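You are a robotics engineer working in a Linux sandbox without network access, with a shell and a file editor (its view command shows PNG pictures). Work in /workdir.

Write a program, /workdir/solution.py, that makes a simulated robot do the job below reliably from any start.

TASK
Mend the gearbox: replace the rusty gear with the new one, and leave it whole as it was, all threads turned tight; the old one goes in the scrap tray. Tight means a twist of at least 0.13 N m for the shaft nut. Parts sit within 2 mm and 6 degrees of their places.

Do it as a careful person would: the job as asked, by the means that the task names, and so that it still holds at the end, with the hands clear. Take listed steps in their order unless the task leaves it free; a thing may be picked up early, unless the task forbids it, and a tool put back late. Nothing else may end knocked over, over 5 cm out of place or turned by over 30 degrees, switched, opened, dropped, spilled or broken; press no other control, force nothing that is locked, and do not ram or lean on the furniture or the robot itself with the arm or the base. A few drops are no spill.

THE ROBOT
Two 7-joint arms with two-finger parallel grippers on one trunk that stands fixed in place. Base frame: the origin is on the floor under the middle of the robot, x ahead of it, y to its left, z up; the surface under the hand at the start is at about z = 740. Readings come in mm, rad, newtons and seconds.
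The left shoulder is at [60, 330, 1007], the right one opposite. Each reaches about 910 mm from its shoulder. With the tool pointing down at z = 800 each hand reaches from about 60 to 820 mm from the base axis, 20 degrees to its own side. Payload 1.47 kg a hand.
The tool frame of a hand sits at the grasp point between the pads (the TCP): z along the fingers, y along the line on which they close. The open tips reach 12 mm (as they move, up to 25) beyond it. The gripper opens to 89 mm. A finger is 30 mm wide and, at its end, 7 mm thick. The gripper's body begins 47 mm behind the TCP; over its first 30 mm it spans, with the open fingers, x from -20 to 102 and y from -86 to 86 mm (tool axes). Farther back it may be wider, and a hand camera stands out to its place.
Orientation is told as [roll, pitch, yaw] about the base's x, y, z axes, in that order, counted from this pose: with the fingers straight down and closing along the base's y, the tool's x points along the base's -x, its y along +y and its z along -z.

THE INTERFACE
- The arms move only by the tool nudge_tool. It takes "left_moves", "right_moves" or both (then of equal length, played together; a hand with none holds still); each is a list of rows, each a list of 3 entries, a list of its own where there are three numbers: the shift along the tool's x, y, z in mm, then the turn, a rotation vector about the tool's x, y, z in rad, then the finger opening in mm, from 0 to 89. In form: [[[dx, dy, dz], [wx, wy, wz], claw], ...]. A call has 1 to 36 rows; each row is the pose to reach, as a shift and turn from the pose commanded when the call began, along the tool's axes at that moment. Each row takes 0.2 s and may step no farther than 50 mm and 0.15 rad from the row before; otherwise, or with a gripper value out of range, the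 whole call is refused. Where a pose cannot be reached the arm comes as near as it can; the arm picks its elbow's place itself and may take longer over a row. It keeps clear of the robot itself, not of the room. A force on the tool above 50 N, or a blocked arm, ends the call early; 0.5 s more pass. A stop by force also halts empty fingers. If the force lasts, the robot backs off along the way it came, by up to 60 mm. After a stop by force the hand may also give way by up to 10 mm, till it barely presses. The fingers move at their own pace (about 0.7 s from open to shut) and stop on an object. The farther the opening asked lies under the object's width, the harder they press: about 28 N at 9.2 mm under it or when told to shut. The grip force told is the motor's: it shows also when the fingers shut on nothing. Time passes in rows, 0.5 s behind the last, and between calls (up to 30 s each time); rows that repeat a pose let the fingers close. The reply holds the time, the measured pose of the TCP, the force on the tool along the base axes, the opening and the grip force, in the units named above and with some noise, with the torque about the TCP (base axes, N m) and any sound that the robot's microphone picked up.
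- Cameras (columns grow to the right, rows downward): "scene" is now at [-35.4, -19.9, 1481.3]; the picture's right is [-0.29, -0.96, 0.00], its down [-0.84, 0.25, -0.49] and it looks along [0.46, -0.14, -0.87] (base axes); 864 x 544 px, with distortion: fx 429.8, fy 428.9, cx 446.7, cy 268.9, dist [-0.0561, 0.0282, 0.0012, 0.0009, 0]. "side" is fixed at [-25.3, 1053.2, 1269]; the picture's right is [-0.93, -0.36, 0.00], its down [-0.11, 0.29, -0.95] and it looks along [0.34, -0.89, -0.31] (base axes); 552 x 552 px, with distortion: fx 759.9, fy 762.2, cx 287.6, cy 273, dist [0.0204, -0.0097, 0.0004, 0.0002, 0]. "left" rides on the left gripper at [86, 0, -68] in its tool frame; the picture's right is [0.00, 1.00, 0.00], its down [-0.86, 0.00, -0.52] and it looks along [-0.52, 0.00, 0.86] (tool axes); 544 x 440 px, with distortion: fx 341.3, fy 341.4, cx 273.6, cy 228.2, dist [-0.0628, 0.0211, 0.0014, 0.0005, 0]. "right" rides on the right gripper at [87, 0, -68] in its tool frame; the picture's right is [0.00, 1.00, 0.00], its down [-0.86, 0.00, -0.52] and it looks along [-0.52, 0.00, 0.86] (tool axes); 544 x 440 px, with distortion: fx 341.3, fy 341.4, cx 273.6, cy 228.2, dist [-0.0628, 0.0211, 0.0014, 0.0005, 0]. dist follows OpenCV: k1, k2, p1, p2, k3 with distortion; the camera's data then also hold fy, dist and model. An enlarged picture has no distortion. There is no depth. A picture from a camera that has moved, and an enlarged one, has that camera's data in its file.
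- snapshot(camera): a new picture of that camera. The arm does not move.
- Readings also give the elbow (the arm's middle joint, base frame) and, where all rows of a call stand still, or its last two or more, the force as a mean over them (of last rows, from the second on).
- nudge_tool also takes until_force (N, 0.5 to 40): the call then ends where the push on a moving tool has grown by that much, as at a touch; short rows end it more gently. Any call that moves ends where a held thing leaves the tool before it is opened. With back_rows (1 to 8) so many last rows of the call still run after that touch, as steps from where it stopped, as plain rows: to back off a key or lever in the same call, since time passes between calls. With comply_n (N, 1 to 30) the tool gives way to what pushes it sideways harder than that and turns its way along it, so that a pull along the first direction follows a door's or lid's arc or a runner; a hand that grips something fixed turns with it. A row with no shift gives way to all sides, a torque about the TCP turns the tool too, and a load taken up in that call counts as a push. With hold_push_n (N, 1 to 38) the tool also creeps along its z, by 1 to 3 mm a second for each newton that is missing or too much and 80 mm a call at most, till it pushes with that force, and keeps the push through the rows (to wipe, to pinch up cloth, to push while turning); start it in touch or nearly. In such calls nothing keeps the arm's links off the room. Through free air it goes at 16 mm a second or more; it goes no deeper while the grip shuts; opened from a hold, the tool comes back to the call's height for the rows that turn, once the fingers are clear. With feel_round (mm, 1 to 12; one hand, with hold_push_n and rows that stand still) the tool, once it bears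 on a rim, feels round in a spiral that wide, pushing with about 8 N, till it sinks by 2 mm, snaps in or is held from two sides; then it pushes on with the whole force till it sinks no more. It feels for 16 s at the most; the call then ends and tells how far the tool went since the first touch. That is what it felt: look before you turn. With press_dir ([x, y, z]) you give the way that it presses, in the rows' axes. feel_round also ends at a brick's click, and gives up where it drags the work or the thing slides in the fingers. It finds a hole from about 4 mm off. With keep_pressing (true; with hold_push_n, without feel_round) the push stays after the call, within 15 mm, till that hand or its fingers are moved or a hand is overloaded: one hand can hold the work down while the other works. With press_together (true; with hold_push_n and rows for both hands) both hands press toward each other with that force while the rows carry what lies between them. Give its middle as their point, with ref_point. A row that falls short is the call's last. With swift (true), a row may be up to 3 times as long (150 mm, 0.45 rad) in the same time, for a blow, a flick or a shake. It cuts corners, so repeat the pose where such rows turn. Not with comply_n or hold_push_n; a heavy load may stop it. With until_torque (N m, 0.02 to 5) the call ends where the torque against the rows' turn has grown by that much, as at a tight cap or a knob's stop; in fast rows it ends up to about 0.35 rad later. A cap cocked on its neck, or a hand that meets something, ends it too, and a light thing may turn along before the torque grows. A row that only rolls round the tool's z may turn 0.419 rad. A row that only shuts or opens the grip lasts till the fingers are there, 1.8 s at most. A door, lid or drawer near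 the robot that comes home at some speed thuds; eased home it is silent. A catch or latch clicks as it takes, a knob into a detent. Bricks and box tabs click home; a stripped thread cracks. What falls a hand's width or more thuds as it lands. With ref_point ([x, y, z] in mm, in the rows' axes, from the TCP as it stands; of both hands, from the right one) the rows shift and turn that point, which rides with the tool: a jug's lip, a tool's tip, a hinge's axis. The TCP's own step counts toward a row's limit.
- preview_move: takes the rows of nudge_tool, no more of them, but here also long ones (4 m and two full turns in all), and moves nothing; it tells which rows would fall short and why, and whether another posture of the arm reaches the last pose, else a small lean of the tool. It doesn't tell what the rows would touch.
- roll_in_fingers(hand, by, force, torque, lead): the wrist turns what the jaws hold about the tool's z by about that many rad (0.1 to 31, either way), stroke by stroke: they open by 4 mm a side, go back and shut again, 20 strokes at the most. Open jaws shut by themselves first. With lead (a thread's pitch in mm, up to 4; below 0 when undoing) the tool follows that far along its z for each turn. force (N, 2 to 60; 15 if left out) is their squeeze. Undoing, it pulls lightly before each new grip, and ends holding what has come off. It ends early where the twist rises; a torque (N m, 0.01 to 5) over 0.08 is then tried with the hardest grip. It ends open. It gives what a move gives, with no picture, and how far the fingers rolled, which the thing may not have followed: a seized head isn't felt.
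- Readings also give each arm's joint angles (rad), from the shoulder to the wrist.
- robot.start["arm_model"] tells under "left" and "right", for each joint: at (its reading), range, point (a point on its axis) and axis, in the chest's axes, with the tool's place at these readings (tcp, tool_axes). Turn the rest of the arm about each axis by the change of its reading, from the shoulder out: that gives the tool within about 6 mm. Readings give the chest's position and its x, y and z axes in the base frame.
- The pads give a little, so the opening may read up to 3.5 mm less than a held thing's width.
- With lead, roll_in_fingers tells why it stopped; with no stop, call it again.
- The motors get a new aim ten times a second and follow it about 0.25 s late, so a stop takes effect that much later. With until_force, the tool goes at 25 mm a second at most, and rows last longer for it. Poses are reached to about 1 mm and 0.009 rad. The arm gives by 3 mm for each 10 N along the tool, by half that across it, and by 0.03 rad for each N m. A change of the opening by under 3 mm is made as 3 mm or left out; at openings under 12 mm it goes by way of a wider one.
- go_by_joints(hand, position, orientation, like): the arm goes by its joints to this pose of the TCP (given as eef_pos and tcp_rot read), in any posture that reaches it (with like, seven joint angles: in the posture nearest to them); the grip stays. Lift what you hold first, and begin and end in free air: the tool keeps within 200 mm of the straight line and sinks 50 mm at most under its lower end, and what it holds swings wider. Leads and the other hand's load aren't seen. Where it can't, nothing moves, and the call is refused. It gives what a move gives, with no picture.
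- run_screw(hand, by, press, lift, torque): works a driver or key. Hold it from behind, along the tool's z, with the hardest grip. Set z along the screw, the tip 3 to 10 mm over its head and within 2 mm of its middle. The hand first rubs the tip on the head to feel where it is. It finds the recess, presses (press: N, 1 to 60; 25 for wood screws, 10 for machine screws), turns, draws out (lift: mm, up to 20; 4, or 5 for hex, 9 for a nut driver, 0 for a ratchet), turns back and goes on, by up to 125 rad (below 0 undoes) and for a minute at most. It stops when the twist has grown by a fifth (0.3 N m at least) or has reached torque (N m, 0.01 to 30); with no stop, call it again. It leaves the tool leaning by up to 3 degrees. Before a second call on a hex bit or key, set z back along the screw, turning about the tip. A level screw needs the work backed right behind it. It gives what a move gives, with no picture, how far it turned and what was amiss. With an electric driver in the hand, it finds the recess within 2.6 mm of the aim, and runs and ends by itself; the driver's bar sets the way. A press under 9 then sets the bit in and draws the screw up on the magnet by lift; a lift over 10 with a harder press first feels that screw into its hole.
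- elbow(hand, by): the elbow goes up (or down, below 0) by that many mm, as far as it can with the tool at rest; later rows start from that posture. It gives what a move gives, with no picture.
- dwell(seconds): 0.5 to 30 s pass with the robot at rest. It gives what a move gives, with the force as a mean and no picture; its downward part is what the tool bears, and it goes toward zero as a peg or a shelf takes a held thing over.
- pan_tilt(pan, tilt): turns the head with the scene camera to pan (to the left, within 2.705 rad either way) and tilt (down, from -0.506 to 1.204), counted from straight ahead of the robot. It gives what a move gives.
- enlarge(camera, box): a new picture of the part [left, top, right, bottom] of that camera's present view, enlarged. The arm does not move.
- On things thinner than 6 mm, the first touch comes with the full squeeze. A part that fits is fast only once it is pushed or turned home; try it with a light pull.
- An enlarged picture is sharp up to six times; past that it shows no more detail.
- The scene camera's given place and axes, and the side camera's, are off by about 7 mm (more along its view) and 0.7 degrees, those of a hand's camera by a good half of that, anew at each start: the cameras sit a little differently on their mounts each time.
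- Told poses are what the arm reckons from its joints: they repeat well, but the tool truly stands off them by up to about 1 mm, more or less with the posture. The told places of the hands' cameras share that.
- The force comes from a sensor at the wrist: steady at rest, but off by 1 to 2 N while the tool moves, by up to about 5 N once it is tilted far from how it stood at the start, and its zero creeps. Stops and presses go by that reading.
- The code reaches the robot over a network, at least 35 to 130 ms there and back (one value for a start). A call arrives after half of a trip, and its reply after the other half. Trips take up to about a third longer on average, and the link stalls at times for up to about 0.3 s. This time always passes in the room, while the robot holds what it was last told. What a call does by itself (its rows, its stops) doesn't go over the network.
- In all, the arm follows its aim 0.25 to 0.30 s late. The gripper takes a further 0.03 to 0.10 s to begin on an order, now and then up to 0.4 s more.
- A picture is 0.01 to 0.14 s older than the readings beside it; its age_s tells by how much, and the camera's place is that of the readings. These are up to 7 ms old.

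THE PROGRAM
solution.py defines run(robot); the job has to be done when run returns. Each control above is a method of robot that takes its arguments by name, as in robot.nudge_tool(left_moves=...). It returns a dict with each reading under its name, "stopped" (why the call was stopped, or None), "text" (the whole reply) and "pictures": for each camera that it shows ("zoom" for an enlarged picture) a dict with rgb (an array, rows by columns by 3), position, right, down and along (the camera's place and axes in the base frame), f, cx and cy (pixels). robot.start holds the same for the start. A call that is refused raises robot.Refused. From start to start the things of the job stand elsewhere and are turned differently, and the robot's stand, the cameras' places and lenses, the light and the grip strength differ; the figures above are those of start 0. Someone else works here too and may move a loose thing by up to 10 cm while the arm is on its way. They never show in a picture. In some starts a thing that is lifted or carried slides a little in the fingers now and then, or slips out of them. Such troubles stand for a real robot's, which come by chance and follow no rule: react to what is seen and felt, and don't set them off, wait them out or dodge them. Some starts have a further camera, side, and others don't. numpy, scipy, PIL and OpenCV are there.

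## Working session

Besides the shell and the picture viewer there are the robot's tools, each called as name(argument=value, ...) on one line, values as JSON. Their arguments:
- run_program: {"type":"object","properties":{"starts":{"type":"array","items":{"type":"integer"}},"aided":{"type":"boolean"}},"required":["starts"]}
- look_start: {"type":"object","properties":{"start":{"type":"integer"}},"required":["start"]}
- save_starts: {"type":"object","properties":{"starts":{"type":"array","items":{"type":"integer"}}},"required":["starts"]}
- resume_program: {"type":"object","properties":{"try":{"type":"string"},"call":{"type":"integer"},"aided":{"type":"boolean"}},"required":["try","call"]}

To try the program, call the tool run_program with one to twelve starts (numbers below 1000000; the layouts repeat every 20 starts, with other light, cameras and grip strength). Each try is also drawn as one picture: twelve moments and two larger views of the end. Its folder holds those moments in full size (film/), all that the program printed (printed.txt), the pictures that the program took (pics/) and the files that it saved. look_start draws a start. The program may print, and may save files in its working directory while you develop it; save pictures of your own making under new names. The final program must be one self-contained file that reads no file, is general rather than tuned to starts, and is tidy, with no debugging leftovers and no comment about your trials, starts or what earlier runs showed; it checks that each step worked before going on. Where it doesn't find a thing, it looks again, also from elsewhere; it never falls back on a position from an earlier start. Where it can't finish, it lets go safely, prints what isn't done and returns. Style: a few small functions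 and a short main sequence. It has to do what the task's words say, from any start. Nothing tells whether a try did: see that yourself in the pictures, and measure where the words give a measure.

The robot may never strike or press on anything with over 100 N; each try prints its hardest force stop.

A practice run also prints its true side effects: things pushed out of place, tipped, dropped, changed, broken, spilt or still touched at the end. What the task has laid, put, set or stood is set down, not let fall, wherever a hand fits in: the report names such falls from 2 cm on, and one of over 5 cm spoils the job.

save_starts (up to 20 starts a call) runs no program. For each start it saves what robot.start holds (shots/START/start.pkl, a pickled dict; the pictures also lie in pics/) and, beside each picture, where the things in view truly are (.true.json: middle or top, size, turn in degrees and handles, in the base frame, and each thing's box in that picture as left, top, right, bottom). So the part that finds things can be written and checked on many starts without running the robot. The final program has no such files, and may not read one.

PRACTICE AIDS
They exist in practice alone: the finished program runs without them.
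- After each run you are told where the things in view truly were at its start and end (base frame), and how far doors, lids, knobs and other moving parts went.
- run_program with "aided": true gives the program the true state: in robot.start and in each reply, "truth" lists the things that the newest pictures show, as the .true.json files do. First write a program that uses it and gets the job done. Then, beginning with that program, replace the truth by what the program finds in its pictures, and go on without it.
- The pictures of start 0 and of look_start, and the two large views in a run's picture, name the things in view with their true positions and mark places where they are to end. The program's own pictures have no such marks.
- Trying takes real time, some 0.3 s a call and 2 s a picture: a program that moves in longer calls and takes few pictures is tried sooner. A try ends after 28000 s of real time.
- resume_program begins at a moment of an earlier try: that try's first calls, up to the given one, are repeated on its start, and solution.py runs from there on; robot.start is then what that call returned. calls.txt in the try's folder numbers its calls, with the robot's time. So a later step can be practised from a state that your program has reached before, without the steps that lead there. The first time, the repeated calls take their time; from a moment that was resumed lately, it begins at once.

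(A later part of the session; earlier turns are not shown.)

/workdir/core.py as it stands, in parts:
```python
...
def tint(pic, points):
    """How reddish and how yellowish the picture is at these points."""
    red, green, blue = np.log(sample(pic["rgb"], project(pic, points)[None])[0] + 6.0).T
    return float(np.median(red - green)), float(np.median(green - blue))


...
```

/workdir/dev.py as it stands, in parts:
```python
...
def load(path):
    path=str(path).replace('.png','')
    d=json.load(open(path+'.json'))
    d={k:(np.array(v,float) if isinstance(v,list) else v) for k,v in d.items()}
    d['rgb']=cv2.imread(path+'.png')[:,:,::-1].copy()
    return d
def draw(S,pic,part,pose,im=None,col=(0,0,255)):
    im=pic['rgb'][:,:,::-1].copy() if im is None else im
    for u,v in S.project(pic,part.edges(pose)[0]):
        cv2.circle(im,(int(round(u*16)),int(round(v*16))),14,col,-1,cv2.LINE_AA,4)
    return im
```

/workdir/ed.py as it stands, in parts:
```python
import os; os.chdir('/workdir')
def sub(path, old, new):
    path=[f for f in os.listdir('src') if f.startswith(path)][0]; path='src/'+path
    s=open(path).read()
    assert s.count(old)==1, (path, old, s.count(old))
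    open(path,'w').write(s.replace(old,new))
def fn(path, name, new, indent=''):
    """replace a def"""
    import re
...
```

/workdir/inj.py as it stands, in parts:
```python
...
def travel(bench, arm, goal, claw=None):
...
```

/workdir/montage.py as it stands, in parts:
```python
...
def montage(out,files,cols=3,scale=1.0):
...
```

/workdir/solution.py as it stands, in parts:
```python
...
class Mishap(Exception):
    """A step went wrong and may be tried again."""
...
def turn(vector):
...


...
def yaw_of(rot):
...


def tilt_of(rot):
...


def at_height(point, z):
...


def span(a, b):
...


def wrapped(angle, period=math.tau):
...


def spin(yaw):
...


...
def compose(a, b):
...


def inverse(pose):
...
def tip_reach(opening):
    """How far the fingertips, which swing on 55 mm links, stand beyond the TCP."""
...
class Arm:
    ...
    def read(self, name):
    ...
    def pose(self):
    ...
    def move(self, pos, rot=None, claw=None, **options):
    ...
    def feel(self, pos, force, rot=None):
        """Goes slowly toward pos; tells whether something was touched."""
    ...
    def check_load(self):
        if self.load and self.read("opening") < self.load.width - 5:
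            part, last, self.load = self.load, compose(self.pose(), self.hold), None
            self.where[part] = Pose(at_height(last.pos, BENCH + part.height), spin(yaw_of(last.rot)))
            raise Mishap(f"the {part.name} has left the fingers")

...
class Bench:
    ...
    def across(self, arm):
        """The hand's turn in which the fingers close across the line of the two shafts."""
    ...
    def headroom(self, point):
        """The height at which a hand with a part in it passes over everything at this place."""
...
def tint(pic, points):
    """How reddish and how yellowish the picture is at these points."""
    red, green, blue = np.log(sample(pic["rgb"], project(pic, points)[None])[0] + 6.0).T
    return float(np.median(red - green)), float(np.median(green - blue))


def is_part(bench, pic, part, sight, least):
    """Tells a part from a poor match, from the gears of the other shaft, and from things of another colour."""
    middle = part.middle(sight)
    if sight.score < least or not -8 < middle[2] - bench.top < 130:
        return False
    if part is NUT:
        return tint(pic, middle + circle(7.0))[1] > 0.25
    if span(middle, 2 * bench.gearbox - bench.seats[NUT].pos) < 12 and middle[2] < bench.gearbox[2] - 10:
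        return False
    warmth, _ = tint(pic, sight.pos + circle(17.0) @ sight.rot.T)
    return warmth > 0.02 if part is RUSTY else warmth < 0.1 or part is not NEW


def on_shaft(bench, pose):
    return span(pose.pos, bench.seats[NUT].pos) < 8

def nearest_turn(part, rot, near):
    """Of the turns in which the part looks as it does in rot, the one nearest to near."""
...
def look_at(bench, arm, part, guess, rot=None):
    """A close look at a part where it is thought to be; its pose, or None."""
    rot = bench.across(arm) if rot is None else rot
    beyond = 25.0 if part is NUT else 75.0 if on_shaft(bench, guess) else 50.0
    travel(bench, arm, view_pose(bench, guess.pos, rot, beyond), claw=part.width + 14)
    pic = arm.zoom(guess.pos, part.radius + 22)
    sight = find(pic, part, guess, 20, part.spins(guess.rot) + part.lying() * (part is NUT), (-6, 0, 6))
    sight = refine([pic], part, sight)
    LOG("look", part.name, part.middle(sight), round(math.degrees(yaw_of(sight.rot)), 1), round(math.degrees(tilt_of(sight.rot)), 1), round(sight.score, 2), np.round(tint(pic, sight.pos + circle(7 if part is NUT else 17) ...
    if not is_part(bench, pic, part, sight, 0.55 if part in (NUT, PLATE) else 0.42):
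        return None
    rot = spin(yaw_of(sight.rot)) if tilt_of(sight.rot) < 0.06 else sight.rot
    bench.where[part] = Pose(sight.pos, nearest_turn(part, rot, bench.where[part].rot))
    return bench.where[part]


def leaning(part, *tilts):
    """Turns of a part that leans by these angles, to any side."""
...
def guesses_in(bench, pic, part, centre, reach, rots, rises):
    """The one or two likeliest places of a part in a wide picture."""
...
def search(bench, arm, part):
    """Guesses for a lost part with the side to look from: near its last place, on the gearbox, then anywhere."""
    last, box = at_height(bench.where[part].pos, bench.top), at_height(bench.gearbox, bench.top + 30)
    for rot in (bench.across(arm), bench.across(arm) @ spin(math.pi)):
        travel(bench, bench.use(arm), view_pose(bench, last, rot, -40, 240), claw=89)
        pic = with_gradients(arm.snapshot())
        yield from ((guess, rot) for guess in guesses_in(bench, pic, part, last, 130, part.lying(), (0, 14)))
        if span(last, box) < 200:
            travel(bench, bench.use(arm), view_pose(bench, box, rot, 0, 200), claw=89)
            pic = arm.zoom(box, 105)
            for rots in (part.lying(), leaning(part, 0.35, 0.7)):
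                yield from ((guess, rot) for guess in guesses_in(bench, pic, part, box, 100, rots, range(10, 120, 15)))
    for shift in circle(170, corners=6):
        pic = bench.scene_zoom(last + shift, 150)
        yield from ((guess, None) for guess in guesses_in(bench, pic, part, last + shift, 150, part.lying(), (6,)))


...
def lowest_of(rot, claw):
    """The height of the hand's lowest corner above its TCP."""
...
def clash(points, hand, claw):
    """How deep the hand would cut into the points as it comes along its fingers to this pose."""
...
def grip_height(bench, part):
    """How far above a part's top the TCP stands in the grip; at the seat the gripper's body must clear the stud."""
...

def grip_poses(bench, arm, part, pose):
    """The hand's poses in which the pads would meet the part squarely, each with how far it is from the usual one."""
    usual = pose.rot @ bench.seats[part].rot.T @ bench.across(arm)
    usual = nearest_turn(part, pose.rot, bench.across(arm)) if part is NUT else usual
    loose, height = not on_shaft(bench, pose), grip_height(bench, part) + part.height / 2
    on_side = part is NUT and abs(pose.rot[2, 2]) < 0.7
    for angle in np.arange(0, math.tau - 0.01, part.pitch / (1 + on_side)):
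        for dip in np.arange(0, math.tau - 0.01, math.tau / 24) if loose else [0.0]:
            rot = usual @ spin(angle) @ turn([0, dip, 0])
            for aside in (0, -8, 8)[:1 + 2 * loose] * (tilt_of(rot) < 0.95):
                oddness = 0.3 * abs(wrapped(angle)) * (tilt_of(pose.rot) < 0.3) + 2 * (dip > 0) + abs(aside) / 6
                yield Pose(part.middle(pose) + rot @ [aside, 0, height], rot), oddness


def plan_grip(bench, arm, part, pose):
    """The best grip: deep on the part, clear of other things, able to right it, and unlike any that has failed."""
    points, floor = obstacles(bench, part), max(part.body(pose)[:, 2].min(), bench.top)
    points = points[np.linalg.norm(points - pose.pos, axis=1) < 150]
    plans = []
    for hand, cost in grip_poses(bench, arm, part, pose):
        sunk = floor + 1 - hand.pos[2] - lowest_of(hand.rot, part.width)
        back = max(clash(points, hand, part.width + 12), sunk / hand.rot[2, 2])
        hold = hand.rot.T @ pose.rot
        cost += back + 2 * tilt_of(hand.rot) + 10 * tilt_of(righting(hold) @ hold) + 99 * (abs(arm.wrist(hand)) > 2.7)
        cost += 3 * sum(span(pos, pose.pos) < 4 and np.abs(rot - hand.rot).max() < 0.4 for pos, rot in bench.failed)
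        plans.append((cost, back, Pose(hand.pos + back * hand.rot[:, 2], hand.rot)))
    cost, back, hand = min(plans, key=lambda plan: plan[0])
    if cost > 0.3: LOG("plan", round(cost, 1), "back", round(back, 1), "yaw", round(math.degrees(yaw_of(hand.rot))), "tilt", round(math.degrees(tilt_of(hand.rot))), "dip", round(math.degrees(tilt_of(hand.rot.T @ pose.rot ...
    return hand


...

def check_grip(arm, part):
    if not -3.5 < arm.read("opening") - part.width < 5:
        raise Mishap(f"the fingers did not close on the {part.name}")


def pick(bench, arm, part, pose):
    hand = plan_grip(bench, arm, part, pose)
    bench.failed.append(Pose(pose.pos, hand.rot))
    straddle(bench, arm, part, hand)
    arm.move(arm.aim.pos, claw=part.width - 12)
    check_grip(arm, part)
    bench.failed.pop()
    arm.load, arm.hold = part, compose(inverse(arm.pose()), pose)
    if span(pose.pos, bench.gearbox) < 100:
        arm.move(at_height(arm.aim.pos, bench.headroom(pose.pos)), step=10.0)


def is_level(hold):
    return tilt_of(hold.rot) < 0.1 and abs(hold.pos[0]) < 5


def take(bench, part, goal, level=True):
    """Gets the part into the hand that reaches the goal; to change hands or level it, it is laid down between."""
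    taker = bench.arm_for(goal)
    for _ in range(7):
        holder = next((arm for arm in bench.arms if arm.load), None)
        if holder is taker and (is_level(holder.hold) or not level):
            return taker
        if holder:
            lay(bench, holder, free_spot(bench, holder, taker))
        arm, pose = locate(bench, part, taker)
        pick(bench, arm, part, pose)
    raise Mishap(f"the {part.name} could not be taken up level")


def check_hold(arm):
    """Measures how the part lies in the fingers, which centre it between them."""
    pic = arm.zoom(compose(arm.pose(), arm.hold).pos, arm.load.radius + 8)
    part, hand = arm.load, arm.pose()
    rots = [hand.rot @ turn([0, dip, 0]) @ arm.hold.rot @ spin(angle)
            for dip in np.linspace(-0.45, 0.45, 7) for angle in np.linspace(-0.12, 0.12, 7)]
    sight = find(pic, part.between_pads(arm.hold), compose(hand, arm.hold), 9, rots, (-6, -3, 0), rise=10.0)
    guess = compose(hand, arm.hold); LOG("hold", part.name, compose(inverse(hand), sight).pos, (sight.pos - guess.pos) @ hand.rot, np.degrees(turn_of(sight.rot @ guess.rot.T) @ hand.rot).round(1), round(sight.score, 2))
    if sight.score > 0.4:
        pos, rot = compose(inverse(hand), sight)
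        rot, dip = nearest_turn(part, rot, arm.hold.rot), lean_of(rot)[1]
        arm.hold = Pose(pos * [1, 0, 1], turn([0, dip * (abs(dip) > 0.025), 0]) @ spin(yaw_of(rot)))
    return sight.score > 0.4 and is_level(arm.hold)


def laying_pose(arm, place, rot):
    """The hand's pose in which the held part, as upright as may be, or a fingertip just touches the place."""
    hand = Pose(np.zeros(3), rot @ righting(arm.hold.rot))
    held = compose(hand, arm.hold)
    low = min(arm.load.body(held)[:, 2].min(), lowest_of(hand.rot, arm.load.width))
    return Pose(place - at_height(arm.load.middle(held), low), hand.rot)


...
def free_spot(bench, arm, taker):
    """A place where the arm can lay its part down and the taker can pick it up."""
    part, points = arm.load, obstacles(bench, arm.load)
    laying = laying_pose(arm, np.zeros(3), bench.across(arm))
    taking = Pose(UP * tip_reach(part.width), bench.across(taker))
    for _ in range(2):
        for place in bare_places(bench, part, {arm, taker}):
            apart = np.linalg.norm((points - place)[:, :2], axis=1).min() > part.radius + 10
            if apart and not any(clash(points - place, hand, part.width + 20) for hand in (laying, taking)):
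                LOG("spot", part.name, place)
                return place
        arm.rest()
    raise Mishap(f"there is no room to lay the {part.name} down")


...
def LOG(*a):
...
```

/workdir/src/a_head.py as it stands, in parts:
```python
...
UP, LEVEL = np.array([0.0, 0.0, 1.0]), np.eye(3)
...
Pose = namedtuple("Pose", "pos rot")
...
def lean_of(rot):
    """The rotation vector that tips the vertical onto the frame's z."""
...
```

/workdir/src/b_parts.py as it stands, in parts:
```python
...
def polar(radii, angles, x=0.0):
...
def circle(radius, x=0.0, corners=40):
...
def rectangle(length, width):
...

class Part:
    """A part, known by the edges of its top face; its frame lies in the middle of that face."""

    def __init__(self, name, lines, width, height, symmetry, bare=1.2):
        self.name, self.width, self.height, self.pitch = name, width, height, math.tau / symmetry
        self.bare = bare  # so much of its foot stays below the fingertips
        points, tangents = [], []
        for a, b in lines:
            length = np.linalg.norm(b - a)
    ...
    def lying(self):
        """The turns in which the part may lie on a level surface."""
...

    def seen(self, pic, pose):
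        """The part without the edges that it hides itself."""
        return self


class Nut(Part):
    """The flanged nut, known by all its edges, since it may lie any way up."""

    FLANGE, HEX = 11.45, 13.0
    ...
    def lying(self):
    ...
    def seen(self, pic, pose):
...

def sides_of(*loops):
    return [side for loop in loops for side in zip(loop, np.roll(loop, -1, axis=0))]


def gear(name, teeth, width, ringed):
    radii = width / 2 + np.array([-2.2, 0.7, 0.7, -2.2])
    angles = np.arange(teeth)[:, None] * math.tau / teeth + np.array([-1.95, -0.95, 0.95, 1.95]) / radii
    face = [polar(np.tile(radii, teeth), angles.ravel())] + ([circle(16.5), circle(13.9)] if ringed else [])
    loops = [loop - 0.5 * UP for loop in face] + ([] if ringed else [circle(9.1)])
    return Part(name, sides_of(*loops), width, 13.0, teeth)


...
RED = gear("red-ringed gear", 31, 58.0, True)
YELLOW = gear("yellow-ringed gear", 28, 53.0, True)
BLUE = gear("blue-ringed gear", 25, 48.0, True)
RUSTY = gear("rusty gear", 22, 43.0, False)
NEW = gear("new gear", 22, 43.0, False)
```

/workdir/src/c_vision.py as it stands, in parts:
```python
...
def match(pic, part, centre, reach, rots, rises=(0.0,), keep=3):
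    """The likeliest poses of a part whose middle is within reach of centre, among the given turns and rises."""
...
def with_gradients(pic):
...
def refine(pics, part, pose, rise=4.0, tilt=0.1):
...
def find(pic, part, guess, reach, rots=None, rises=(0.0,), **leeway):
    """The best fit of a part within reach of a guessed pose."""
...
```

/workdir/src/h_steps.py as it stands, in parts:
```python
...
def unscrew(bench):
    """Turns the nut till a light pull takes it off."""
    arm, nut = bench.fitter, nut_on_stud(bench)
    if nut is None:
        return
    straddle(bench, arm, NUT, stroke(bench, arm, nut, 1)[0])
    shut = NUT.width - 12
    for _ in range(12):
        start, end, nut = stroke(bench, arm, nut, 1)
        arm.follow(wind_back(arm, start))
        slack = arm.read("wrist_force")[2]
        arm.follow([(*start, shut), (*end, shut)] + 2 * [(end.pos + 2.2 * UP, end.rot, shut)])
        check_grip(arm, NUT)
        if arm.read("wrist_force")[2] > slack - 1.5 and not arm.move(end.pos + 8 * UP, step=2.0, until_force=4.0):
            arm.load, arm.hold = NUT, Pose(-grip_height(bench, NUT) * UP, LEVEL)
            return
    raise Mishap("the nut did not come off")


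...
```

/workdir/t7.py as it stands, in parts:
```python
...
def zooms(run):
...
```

```bash
cd /workdir && grep -h "^seated" runs/01[2-5]*/log.txt | awk '{print $2, $(NF-1)}' | sort | awk '{a[$1]=a[$1]" "$2} END{for(k in a) print k, a[k]}'
cat > t10.py <<'E'
from t7 import *
import cv2
from montage import montage
Z=[z for z in zooms('015_start22') if z[4].startswith('look blue') and '565' in z[4]]
ims=[]
for n,c,f,h,l in Z[:3]:
    print(n,f,l)
    p=with_gradients(dev.load(f))
    g=Pose(np.array([565.,-81,806]),LEVEL)
    s=find(p,BLUE,g,20,None,(-6,0,6)); s=refine([p],BLUE,s); print(s.pos,np.degrees(lean_of(s.rot)),s.score)
    ims.append(dev.draw(sys.modules['core'],p,BLUE,s))
    s=find(p,BLUE,g,20,None,(-6,0,6),tilt=0.01); s=refine([p],BLUE,s,tilt=.01); print(s.pos,np.degrees(lean_of(s.rot)),s.score)
    s=refine([p],BLUE,s); print(s.pos,np.degrees(lean_of(s.rot)),s.score)
montage('mine/a1.png',ims[:2],2,1.4)
E
python3 t10.py
```

```text
shaft  0.5 0.7 0.8 1.2 1.8 4.3 4.8 5.2
new  0.0 0.0 0.0 0.0 0.0 0.0 0.0 0.3 0.5 0.9 1.8 2.7
red-ringed  0.0 0.0 0.0 0.6 0.8 0.8 1.0 1.5 1.6
yellow-ringed  0.0 0.0 0.0 1.2 1.6 1.8 1.8 2.0 2.5
blue-ringed  0.0 0.0 0.0 0.0 1.2 1.7 1.8 2.7 2.8 3.1 5.8 6.0 6.2 7.0
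bridge  0.0 0.0 0.2 0.4 0.9 0.9 1.6 2.0
194 runs/015_start22/pics/225_zoom.png look blue-ringed gear [565.304 -80.867 799.71 ] -90.0 2.6 0.86 [-0.14 -0.14]
[567.58 -78.62 807.06] [-1.72 -2.02 -0.  ] 0.8679552043338045
[567.65 -78.67 807.13] [-0.18 -0.25 -0.  ] 0.8814316438312383
[567.58 -78.63 807.06] [-1.48 -1.85 -0.  ] 0.8614417872903788
344 runs/015_start22/pics/382_zoom.png look blue-ringed gear [565.366 -80.895 799.655] -61.8 6.0 0.85 [-0.14 -0.14]
[567.86 -78.29 807.15] [-5.77 -1.28 -0.  ] 0.8412919103184698
[567.89 -78.51 807.27] [-0.18 -0.26  0.  ] 0.8405369687227378
[567.85 -78.34 807.13] [-4.7  -1.38 -0.  ] 0.8319429763204939
349 runs/015_start22/pics/388_zoom.png look blue-ringed gear [565.468 -80.869 799.583] -75.5 3.9 0.86 [-0.14 -0.14]
[567.86 -78.4  807.23] [-1.75 -1.99  0.  ] 0.8580645161290322
[567.93 -78.46 807.36] [-0.07 -0.22 -0.  ] 0.8612903225806452
[567.87 -78.42 807.26] [-1.24 -1.64 -0.  ] 0.867741935483871
```

View /workdir/mine/a1.png

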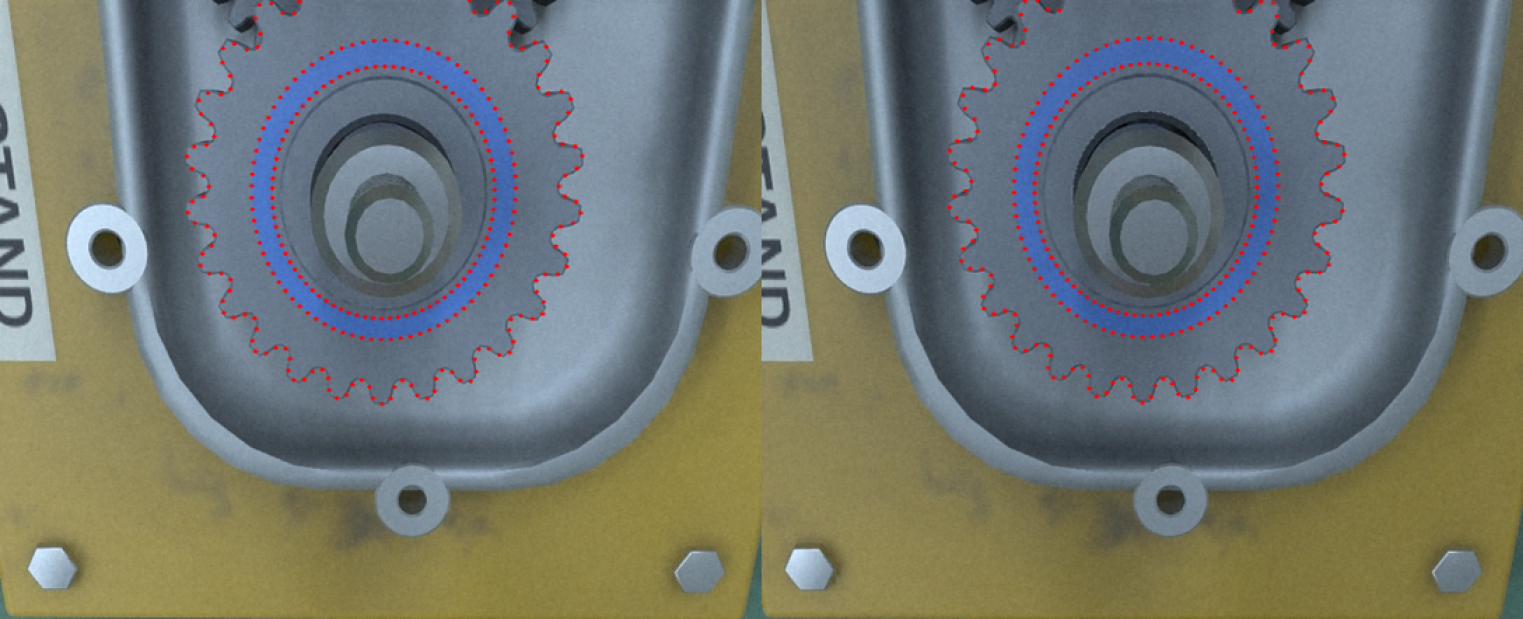

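```bash
cd /workdir && ./lg 015_start38 | sed -n '346,354p;384,393p' | cut -c1-260; python3 - <<'E'
from t7 import *
from montage import montage
Z=[z for z in zooms('015_start38') if z[4].startswith('look rusty') and z[0]>225]
for z in Z[:5]: print(z[0],z[2],z[4])
montage('mine/a2.png',[Z[1][2],Z[4][2]],2,1.2)
E
```

```text
  #232 enlarge left
look rusty gear [403.036  39.242 777.171] 8.2 27.7 0.57 [0.24 0.2 ]
plan 2.6 back 0.0 yaw -90 tilt 17 dip 45 [ -0.    0.  -21.5]
  #233 nudge l 26  t432.9 p[403.5,28.1,812.4] r[-0.002,0.302,-1.576] F[-0.2,0.1,0.0] T[-0.02,-0.01,-0.01] o54.0 j7 2.758 
  #234 nudge l 4 {'force': 6.0} t434.3 p[403.4,32.7,800.0] r[0.002,0.302,-1.573] F[-0.1,1.1,3.4] T[-0.04,-0.1,0.02] o54.0 j7 2.773 
  #235 nudge l 1  t435.5 p[402.5,31.3,801.9] r[0.0,0.302,-1.574] F[-4.0,1.4,10.1] T[0.07,0.13,0.02] o41.2 j7 2.77 
  #236 nudge l 10  t436.7 p[403.1,33.3,827.3] r[0.0,0.3,-1.574] F[-0.1,0.2,0.0] T[-0.03,0.0,0.0] o31.2 j7 2.724 row 4  held thing left the tool
MISHAP the rusty gear has left the fingers
  #237 nudge l 2  t438.6 p[402.9,26.0,850.7] r[0.0,0.3,-1.574] F[-0.2,0.2,0.0] T[-0.03,0.0,-0.01] o43.2 j7 2.7 
  #259 enlarge left
look rusty gear [402.194  40.501 776.876] 8.3 27.6 0.7 [0.25 0.21]
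plan 2.6 back 0.0 yaw -90 tilt 17 dip 45 [  0.    0.  -21.5]
  #260 nudge l 5  t477.1 p[402.0,29.7,811.4] r[0.009,0.305,-1.557] F[-0.1,0.0,0.2] T[-0.02,0.01,0.0] o54.0 j7 1.92 
  #261 nudge l 4 {'force': 6.0} t478.5 p[402.4,33.8,798.7] r[0.012,0.302,-1.557] F[-1.6,-0.2,4.1] T[-0.07,-0.01,-0.02] o54.4 j7 1.918 
  #262 nudge l 1  t479.9 p[399.6,32.8,800.6] r[0.004,0.305,-1.573] F[-8.8,0.5,10.4] T[0.02,0.05,-0.23] o45.6 j7 1.911 
      TRUE rusty gear [401.0, 40.0, 775.0] -91.0 28
  #263 nudge l 10  t481.0 p[401.5,34.1,826.5] r[0.01,0.302,-1.562] F[-0.3,0.2,-0.2] T[-0.02,-0.02,0.0] o30.8 j7 1.922 row 4  held thing left the tool
MISHAP the rusty gear has left the fingers
  #264 nudge l 2  t482.2 p[401.7,26.5,850.8] r[0.01,0.302,-1.562] F[-0.1,0.1,0.2] T[-0.03,0.02,0.0] o42.8 j7 1.941 
232 runs/015_start38/pics/258_zoom.png look rusty gear [403.036  39.242 777.171] 8.2 27.7 0.57 [0.24 0.2 ]
241 runs/015_start38/pics/268_zoom.png look rusty gear [398.308  43.602 750.313] -79.6 8.6 0.19 [0.24 0.21]
256 runs/015_start38/pics/284_zoom.png look rusty gear [401.254  40.076 778.374] 5.0 27.6 0.37 [0.24 0.21]
259 runs/015_start38/pics/287_zoom.png look rusty gear [402.194  40.501 776.876] 8.3 27.6 0.7 [0.25 0.21]
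268 runs/015_start38/pics/297_zoom.png look rusty gear [403.478  41.868 760.023] -86.6 10.1 0.23 [0.24 0.21]
```

View /workdir/mine/a2.png

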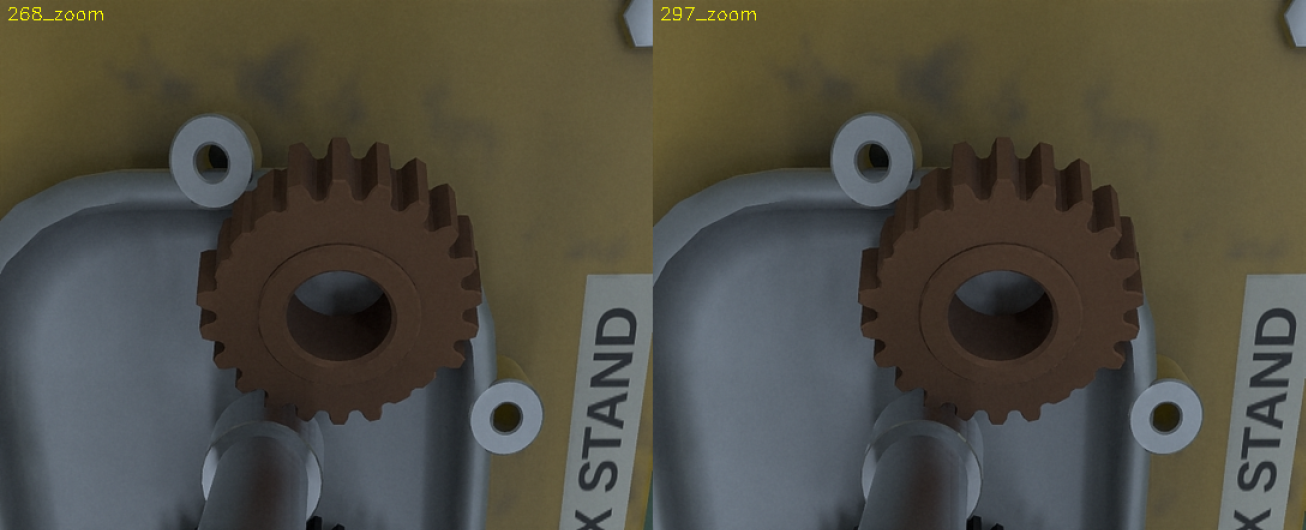

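```bash
cd /workdir && cat > t11.py <<'E'
from t7 import *
import os
from multiprocessing import Pool
def one(run):
    out=[]
    try: Z=zooms(run)
    except Exception as e: return out
    for n,c,f,h,l in Z:
        m=re.match(r'look (.*?) \[(.*?)\] (\S+) (\S+) (\S+)',l)
        if not m or float(m[5])<0.6: continue
        part={p.name:p for p in (RED,YELLOW,BLUE,NEW,RUSTY)}.get(m[1])
        if not part or float(m[4])>8: continue
        p=with_gradients(dev.load(f)); g=Pose(np.array(m[2].split(),float)+UP*6.5,LEVEL)
        s=find(p,part,g,20,None,(-6,0,6))
        if s.score<0.6: continue
        ring=np.array(tint(p,s.pos+circle(15.2)@s.rot.T)); face=np.array(tint(p,s.pos+circle(18.3)@s.rot.T))
        out.append((part.name,*(ring-face),*ring))
    return out
runs=[r for r in sorted(os.listdir('runs')) if r>='012']
with Pool(4) as P: R=sum(P.map(one,runs),[])
for name in sorted({r[0] for r in R}):
    A=np.array([r[1:] for r in R if r[0]==name]); print(name,len(A),A.min(0),A.mean(0),A.max(0))
E
nproc; time python3 t11.py
```

```text
2
blue-ringed gear 46 [-0.35 -0.4  -0.49 -0.56] [-0.3  -0.37 -0.4  -0.48] [-0.26 -0.35 -0.32 -0.42]
new gear 36 [-0.   -0.01 -0.12 -0.1 ] [-0.   -0.   -0.06 -0.05] [0.   0.   0.02 0.01]
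red-ringed gear 41 [ 0.74  0.11  0.56 -0.08] [0.79 0.12 0.69 0.01] [0.83 0.14 0.76 0.07]
rusty gear 38 [-0.01 -0.01  0.13  0.1 ] [-0.   -0.    0.22  0.18] [0.01 0.01 0.31 0.28]
yellow-ringed gear 37 [ 0.17  0.76 -0.02  0.59] [0.17 0.82 0.08 0.72] [0.18 0.91 0.13 0.82]
real	0m14.546s
user	0m27.730s
sys	0m0.439s
```

```bash
cd /workdir && cp -r src src_bak15 && python3 - <<'E'
from ed import *
sub('b','''    def seen(self, pic, pose):
        """The part without the edges that it hides itself."""
        return self
''','''    def seen(self, pic, pose):
        """The part without the edges that it hides itself."""
        return self

    def width_in(self, rot):
        """The part's width between the pads when it is turned so in the hand."""
        return self.width
''')
s=open('src/b_parts.py').read()
i=s.index('def sides_of'); j=s.index('def gear(')
sides=s[i:j]
s=s[:i]+'''class Plate(Part):
    """The bridge plate, which may be held by its sides or by its ends."""

    def __init__(self):
        lines = sides_of(rectangle(71.4, 25.5), circle(4.8, -21, 24), circle(4.8, 21, 24))
        super().__init__("bridge plate", lines, 26.0, 9.0, 2)

    def width_in(self, rot):
        return 72.0 if abs(rot[1, 0]) > 0.7 else self.width


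class Gear(Part):
    """A gear; ring tells how much more reddish and yellowish than its face its coloured ring is."""

    def __init__(self, name, teeth, width, ring=(0.0, 0.0)):
        radii = width / 2 + np.array([-2.2, 0.7, 0.7, -2.2])
        angles = np.arange(teeth)[:, None] * math.tau / teeth + np.array([-1.95, -0.95, 0.95, 1.95]) / radii
        face = [polar(np.tile(radii, teeth), angles.ravel())] + [circle(16.5), circle(13.9)] * any(ring)
        loops = [loop - 0.5 * UP for loop in face] + [circle(9.1)] * (not any(ring))
        super().__init__(name, sides_of(*loops), width, 13.0, teeth)
        self.ring = np.array(ring)


NUT, PLATE = Nut(), Plate()
RED = Gear("red-ringed gear", 31, 58.0, (0.79, 0.12))
YELLOW = Gear("yellow-ringed gear", 28, 53.0, (0.17, 0.82))
BLUE = Gear("blue-ringed gear", 25, 48.0, (-0.3, -0.37))
RUSTY, NEW = Gear("rusty gear", 22, 43.0), Gear("new gear", 22, 43.0)


'''
s=s.replace('class Part:',sides+'class Part:')
open('src/b_parts.py','w').write(s)

sub('e','self.load.width - 5','self.load.width_in(self.hold.rot) - 5')
sub('g','return float(np.median(red - green)), float(np.median(green - blue))','return np.median([red - green, green - blue], axis=1)')
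fn('g','is_part','''
def is_part(bench, pic, part, sight, least):
    """Tells a part from a poor match, from the gears of the other shaft, and from things of another colour."""
    middle = part.middle(sight)
    if sight.score < least or not -8 < middle[2] - bench.top < 130:
        return False
    if not isinstance(part, Gear):
        return part is PLATE or tint(pic, middle + circle(7.0))[1] > 0.25
    if span(middle, 2 * bench.gearbox - bench.seats[NUT].pos) < 12 and middle[2] < bench.gearbox[2] - 10:
        return False
    ring, face = (tint(pic, sight.pos + circle(radius) @ sight.rot.T) for radius in (15.2, 18.3))
    if np.linalg.norm(ring - face - part.ring) > 0.12 + 0.35 * np.linalg.norm(part.ring):
        return False
    return face[0] > 0.02 if part is RUSTY else face[0] < 0.1
''')
sub('g','''    sight = refine([pic], part, sight)
    LOG("look"''','''    sight = refine([pic], part, sight)
    if tilt_of(sight.rot) < 0.2:
        level = refine([pic], part, Pose(sight.pos, spin(yaw_of(sight.rot))), tilt=1e-4)
        sight = level if level.score > sight.score - 0.05 or tilt_of(sight.rot) < 0.06 else sight
    LOG("look"''')
sub('g','''    rot = spin(yaw_of(sight.rot)) if tilt_of(sight.rot) < 0.06 else sight.rot
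    bench.where[part] = Pose(sight.pos, nearest_turn(part, rot, bench.where[part].rot))''','''    bench.where[part] = Pose(sight.pos, nearest_turn(part, sight.rot, bench.where[part].rot))''')
sub('g','''        yield from ((guess, rot) for guess in guesses_in(bench, pic, part, last, 130, part.lying(), (0, 14)))
''','''        for rots in (part.lying(), leaning(part, 0.4)):
            yield from ((guess, rot) for guess in guesses_in(bench, pic, part, last, 130, rots, (0, 14)))
''')
fn('g','grip_poses','''
def grip_poses(bench, arm, part, pose):
    """The hand's poses in which the pads would meet the part squarely, each with how far it is from the usual one."""
    usual = pose.rot @ bench.seats[part].rot.T @ bench.across(arm)
    usual = nearest_turn(part, pose.rot, bench.across(arm)) if part is NUT else usual
    loose, on_side = not on_shaft(bench, pose), part is NUT and abs(pose.rot[2, 2]) < 0.7
    for angle in np.arange(0, math.tau - 0.01, part.pitch / (2 if on_side or part is PLATE else 1)):
        for dip in np.arange(0, math.tau - 0.01, math.tau / 24) if loose else [0.0]:
            rot = usual @ spin(angle) @ turn([0, dip, 0])
            width = part.width_in(rot.T @ pose.rot)
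            odd = dip > 0 or width > part.width
            height = tip_reach(width) + part.bare - part.height if odd else grip_height(bench, part)
            for aside in (0, -8, 8)[:1 + 2 * loose] * (tilt_of(rot) < 0.95):
                oddness = 0.3 * abs(wrapped(angle)) * (tilt_of(pose.rot) < 0.3) + 2 * odd + abs(aside) / 6
                yield Pose(part.middle(pose) + rot @ [aside, 0, height + part.height / 2], rot), oddness
''')
sub('g','''        sunk = floor + 1 - hand.pos[2] - lowest_of(hand.rot, part.width)
        back = max(clash(points, hand, part.width + 12), sunk / hand.rot[2, 2])
        hold = hand.rot.T @ pose.rot
''','''        hold = hand.rot.T @ pose.rot
        sunk = floor + 1 - hand.pos[2] - lowest_of(hand.rot, part.width_in(hold))
        back = max(clash(points, hand, part.width_in(hold) + 12), sunk / hand.rot[2, 2])
''')
sub('g','span(pos, pose.pos) < 4 and','np.linalg.norm(pos - pose.pos) < 5 and')
fn('g','straddle','''
def straddle(bench, arm, part, hand, width):
    """Brings the open fingers down to both sides of a part."""
    travel(bench, arm, Pose(hand.pos + hand.rot[:, 2] * (part.height + 2), hand.rot), width + 12)
    if arm.feel(hand.pos, 6.0) and np.linalg.norm(arm.aim.pos - hand.pos) > 6:
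        raise Mishap(f"the fingers met something on the way to the {part.name}")
''')
sub('g','''def check_grip(arm, part):
    if not -3.5 < arm.read("opening") - part.width < 5:''','''def check_grip(arm, part, width):
    if not -3.5 < arm.read("opening") - width < 5:''')
fn('g','pick','''
def pick(bench, arm, part, pose):
    hand = plan_grip(bench, arm, part, pose)
    width = part.width_in(hand.rot.T @ pose.rot)
    bench.failed.append(Pose(pose.pos, hand.rot))
    straddle(bench, arm, part, hand, width)
    arm.move(arm.aim.pos, claw=width - 12)
    check_grip(arm, part, width)
    arm.load, arm.hold = part, compose(inverse(arm.pose()), pose)
    if span(pose.pos, bench.gearbox) < 100:
        arm.move(at_height(arm.aim.pos, bench.headroom(pose.pos)), step=10.0)
    bench.failed.pop()
''')
fn('g','is_level','''
def holds_level(arm):
    pos, rot = arm.hold
    return tilt_of(rot) < 0.1 and abs(pos[0]) < 5 and arm.load.width_in(rot) == arm.load.width
''')
sub('g','is_level(holder.hold)','holds_level(holder)')
sub('g','is_level(arm.hold)','holds_level(arm)')
sub('g','lowest_of(hand.rot, arm.load.width))','lowest_of(hand.rot, arm.load.width_in(arm.hold.rot)))')
sub('g','''    laying = laying_pose(arm, np.zeros(3), bench.across(arm))
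    taking = Pose(UP * tip_reach(part.width), bench.across(taker))
''','''    laying = laying_pose(arm, np.zeros(3), bench.across(arm)), part.width_in(arm.hold.rot) + 20
    taking = Pose(UP * tip_reach(part.width), bench.across(taker)), part.width + 20
''')
sub('g','clash(points - place, hand, part.width + 20) for hand in','clash(points - place, *grip) for grip in')
s=open('src/h_steps.py').read()
s=s.replace('1)[0])\n','1)[0], NUT.width)\n').replace('check_grip(arm, NUT)','check_grip(arm, NUT, NUT.width)')
open('src/h_steps.py','w').write(s)
sub('h','tries=6','tries=8')
E
grep -n "straddle\|check_grip" src/h_steps.py; cat > fin <<'E'
#!/usr/bin/env python3
"""final build: no logging"""
import glob,re,ast
s=''.join(open(f).read() for f in sorted(glob.glob('/workdir/src/*.py')))
out=[l for l in s.split('\n') if 'LOG(' not in l and '# DEBUG' not in l]
s='\n'.join(out).rstrip()+'\n'
ast.parse(s)
open('/workdir/solution.py','w').write(s)
print(len(out),'lines; longest',max(map(len,out)))
E
chmod +x fin; ./fin; python3 -m pyflakes solution.py 2>&1 | head; ./mk inj.py; cat > t12.py <<'E'
from t7 import *
import time
p=with_gradients(dev.load(sorted(glob.glob('runs/015_start30/pics/*_right.png'))[-1]))
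for part in (BLUE,NUT,PLATE):
  for rots in (part.lying(),leaning(part,0.4)):
    t=time.process_time(); c=np.array([298,-114,746.5])
    S=[refine([p],part,g,10,.3) for g in match(p,part,c,130,rots,(0,14),keep=20)]
    S.sort(key=lambda s:-s.score)
    print(part.name,len(rots),time.process_time()-t,[(part.middle(s).round(),round(s.score,2), tint(p,s.pos+circle(15.2)@s.rot.T)-tint(p,s.pos+circle(18.3)@s.rot.T)) for s in S[:2]])
E
python3 t12.py
```

```text
111:    straddle(bench, arm, NUT, stroke(bench, arm, nut, 1)[0], NUT.width)
118:        check_grip(arm, NUT, NUT.width)
144:        check_grip(arm, NUT, NUT.width)
158:        straddle(bench, arm, NUT, stroke(bench, arm, nut, -1)[0], NUT.width)
1253 lines; longest 131
python3.13: No module named pyflakes
blue-ringed gear 4 0.27192666 [(array([281., -40., 754.]), 0.52, array([0.58, 0.07])), (array([281., -40., 756.]), 0.52, array([0.59, 0.06]))]
blue-ringed gear 33 0.6226242609999999 [(array([ 283., -107.,  766.]), 0.73, array([-0.19, -0.27])), (array([ 283., -110.,  761.]), 0.71, array([-0.19, -0.26]))]
shaft nut 51 0.5796138899999999 [(array([353., -67., 755.]), 0.71, array([-0., -0.])), (array([352., -65., 760.]), 0.69, array([-0.01, -0.01]))]
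shaft nut 66 0.6780130770000001 [(array([284., -38., 767.]), 0.51, array([0.19, 0.01])), (array([284., -39., 770.]), 0.5, array([0.12, 0.01]))]
bridge plate 66 0.8013953970000003 [(array([ 274., -174.,  755.]), 0.96, array([ 0.08, -0.04])), (array([ 274., -174.,  755.]), 0.96, array([ 0.08, -0.04]))]
bridge plate 594 4.493419974 [(array([ 274., -173.,  756.]), 0.96, array([ 0.08, -0.05])), (array([ 274., -174.,  755.]), 0.96, array([ 0.08, -0.04]))]
```

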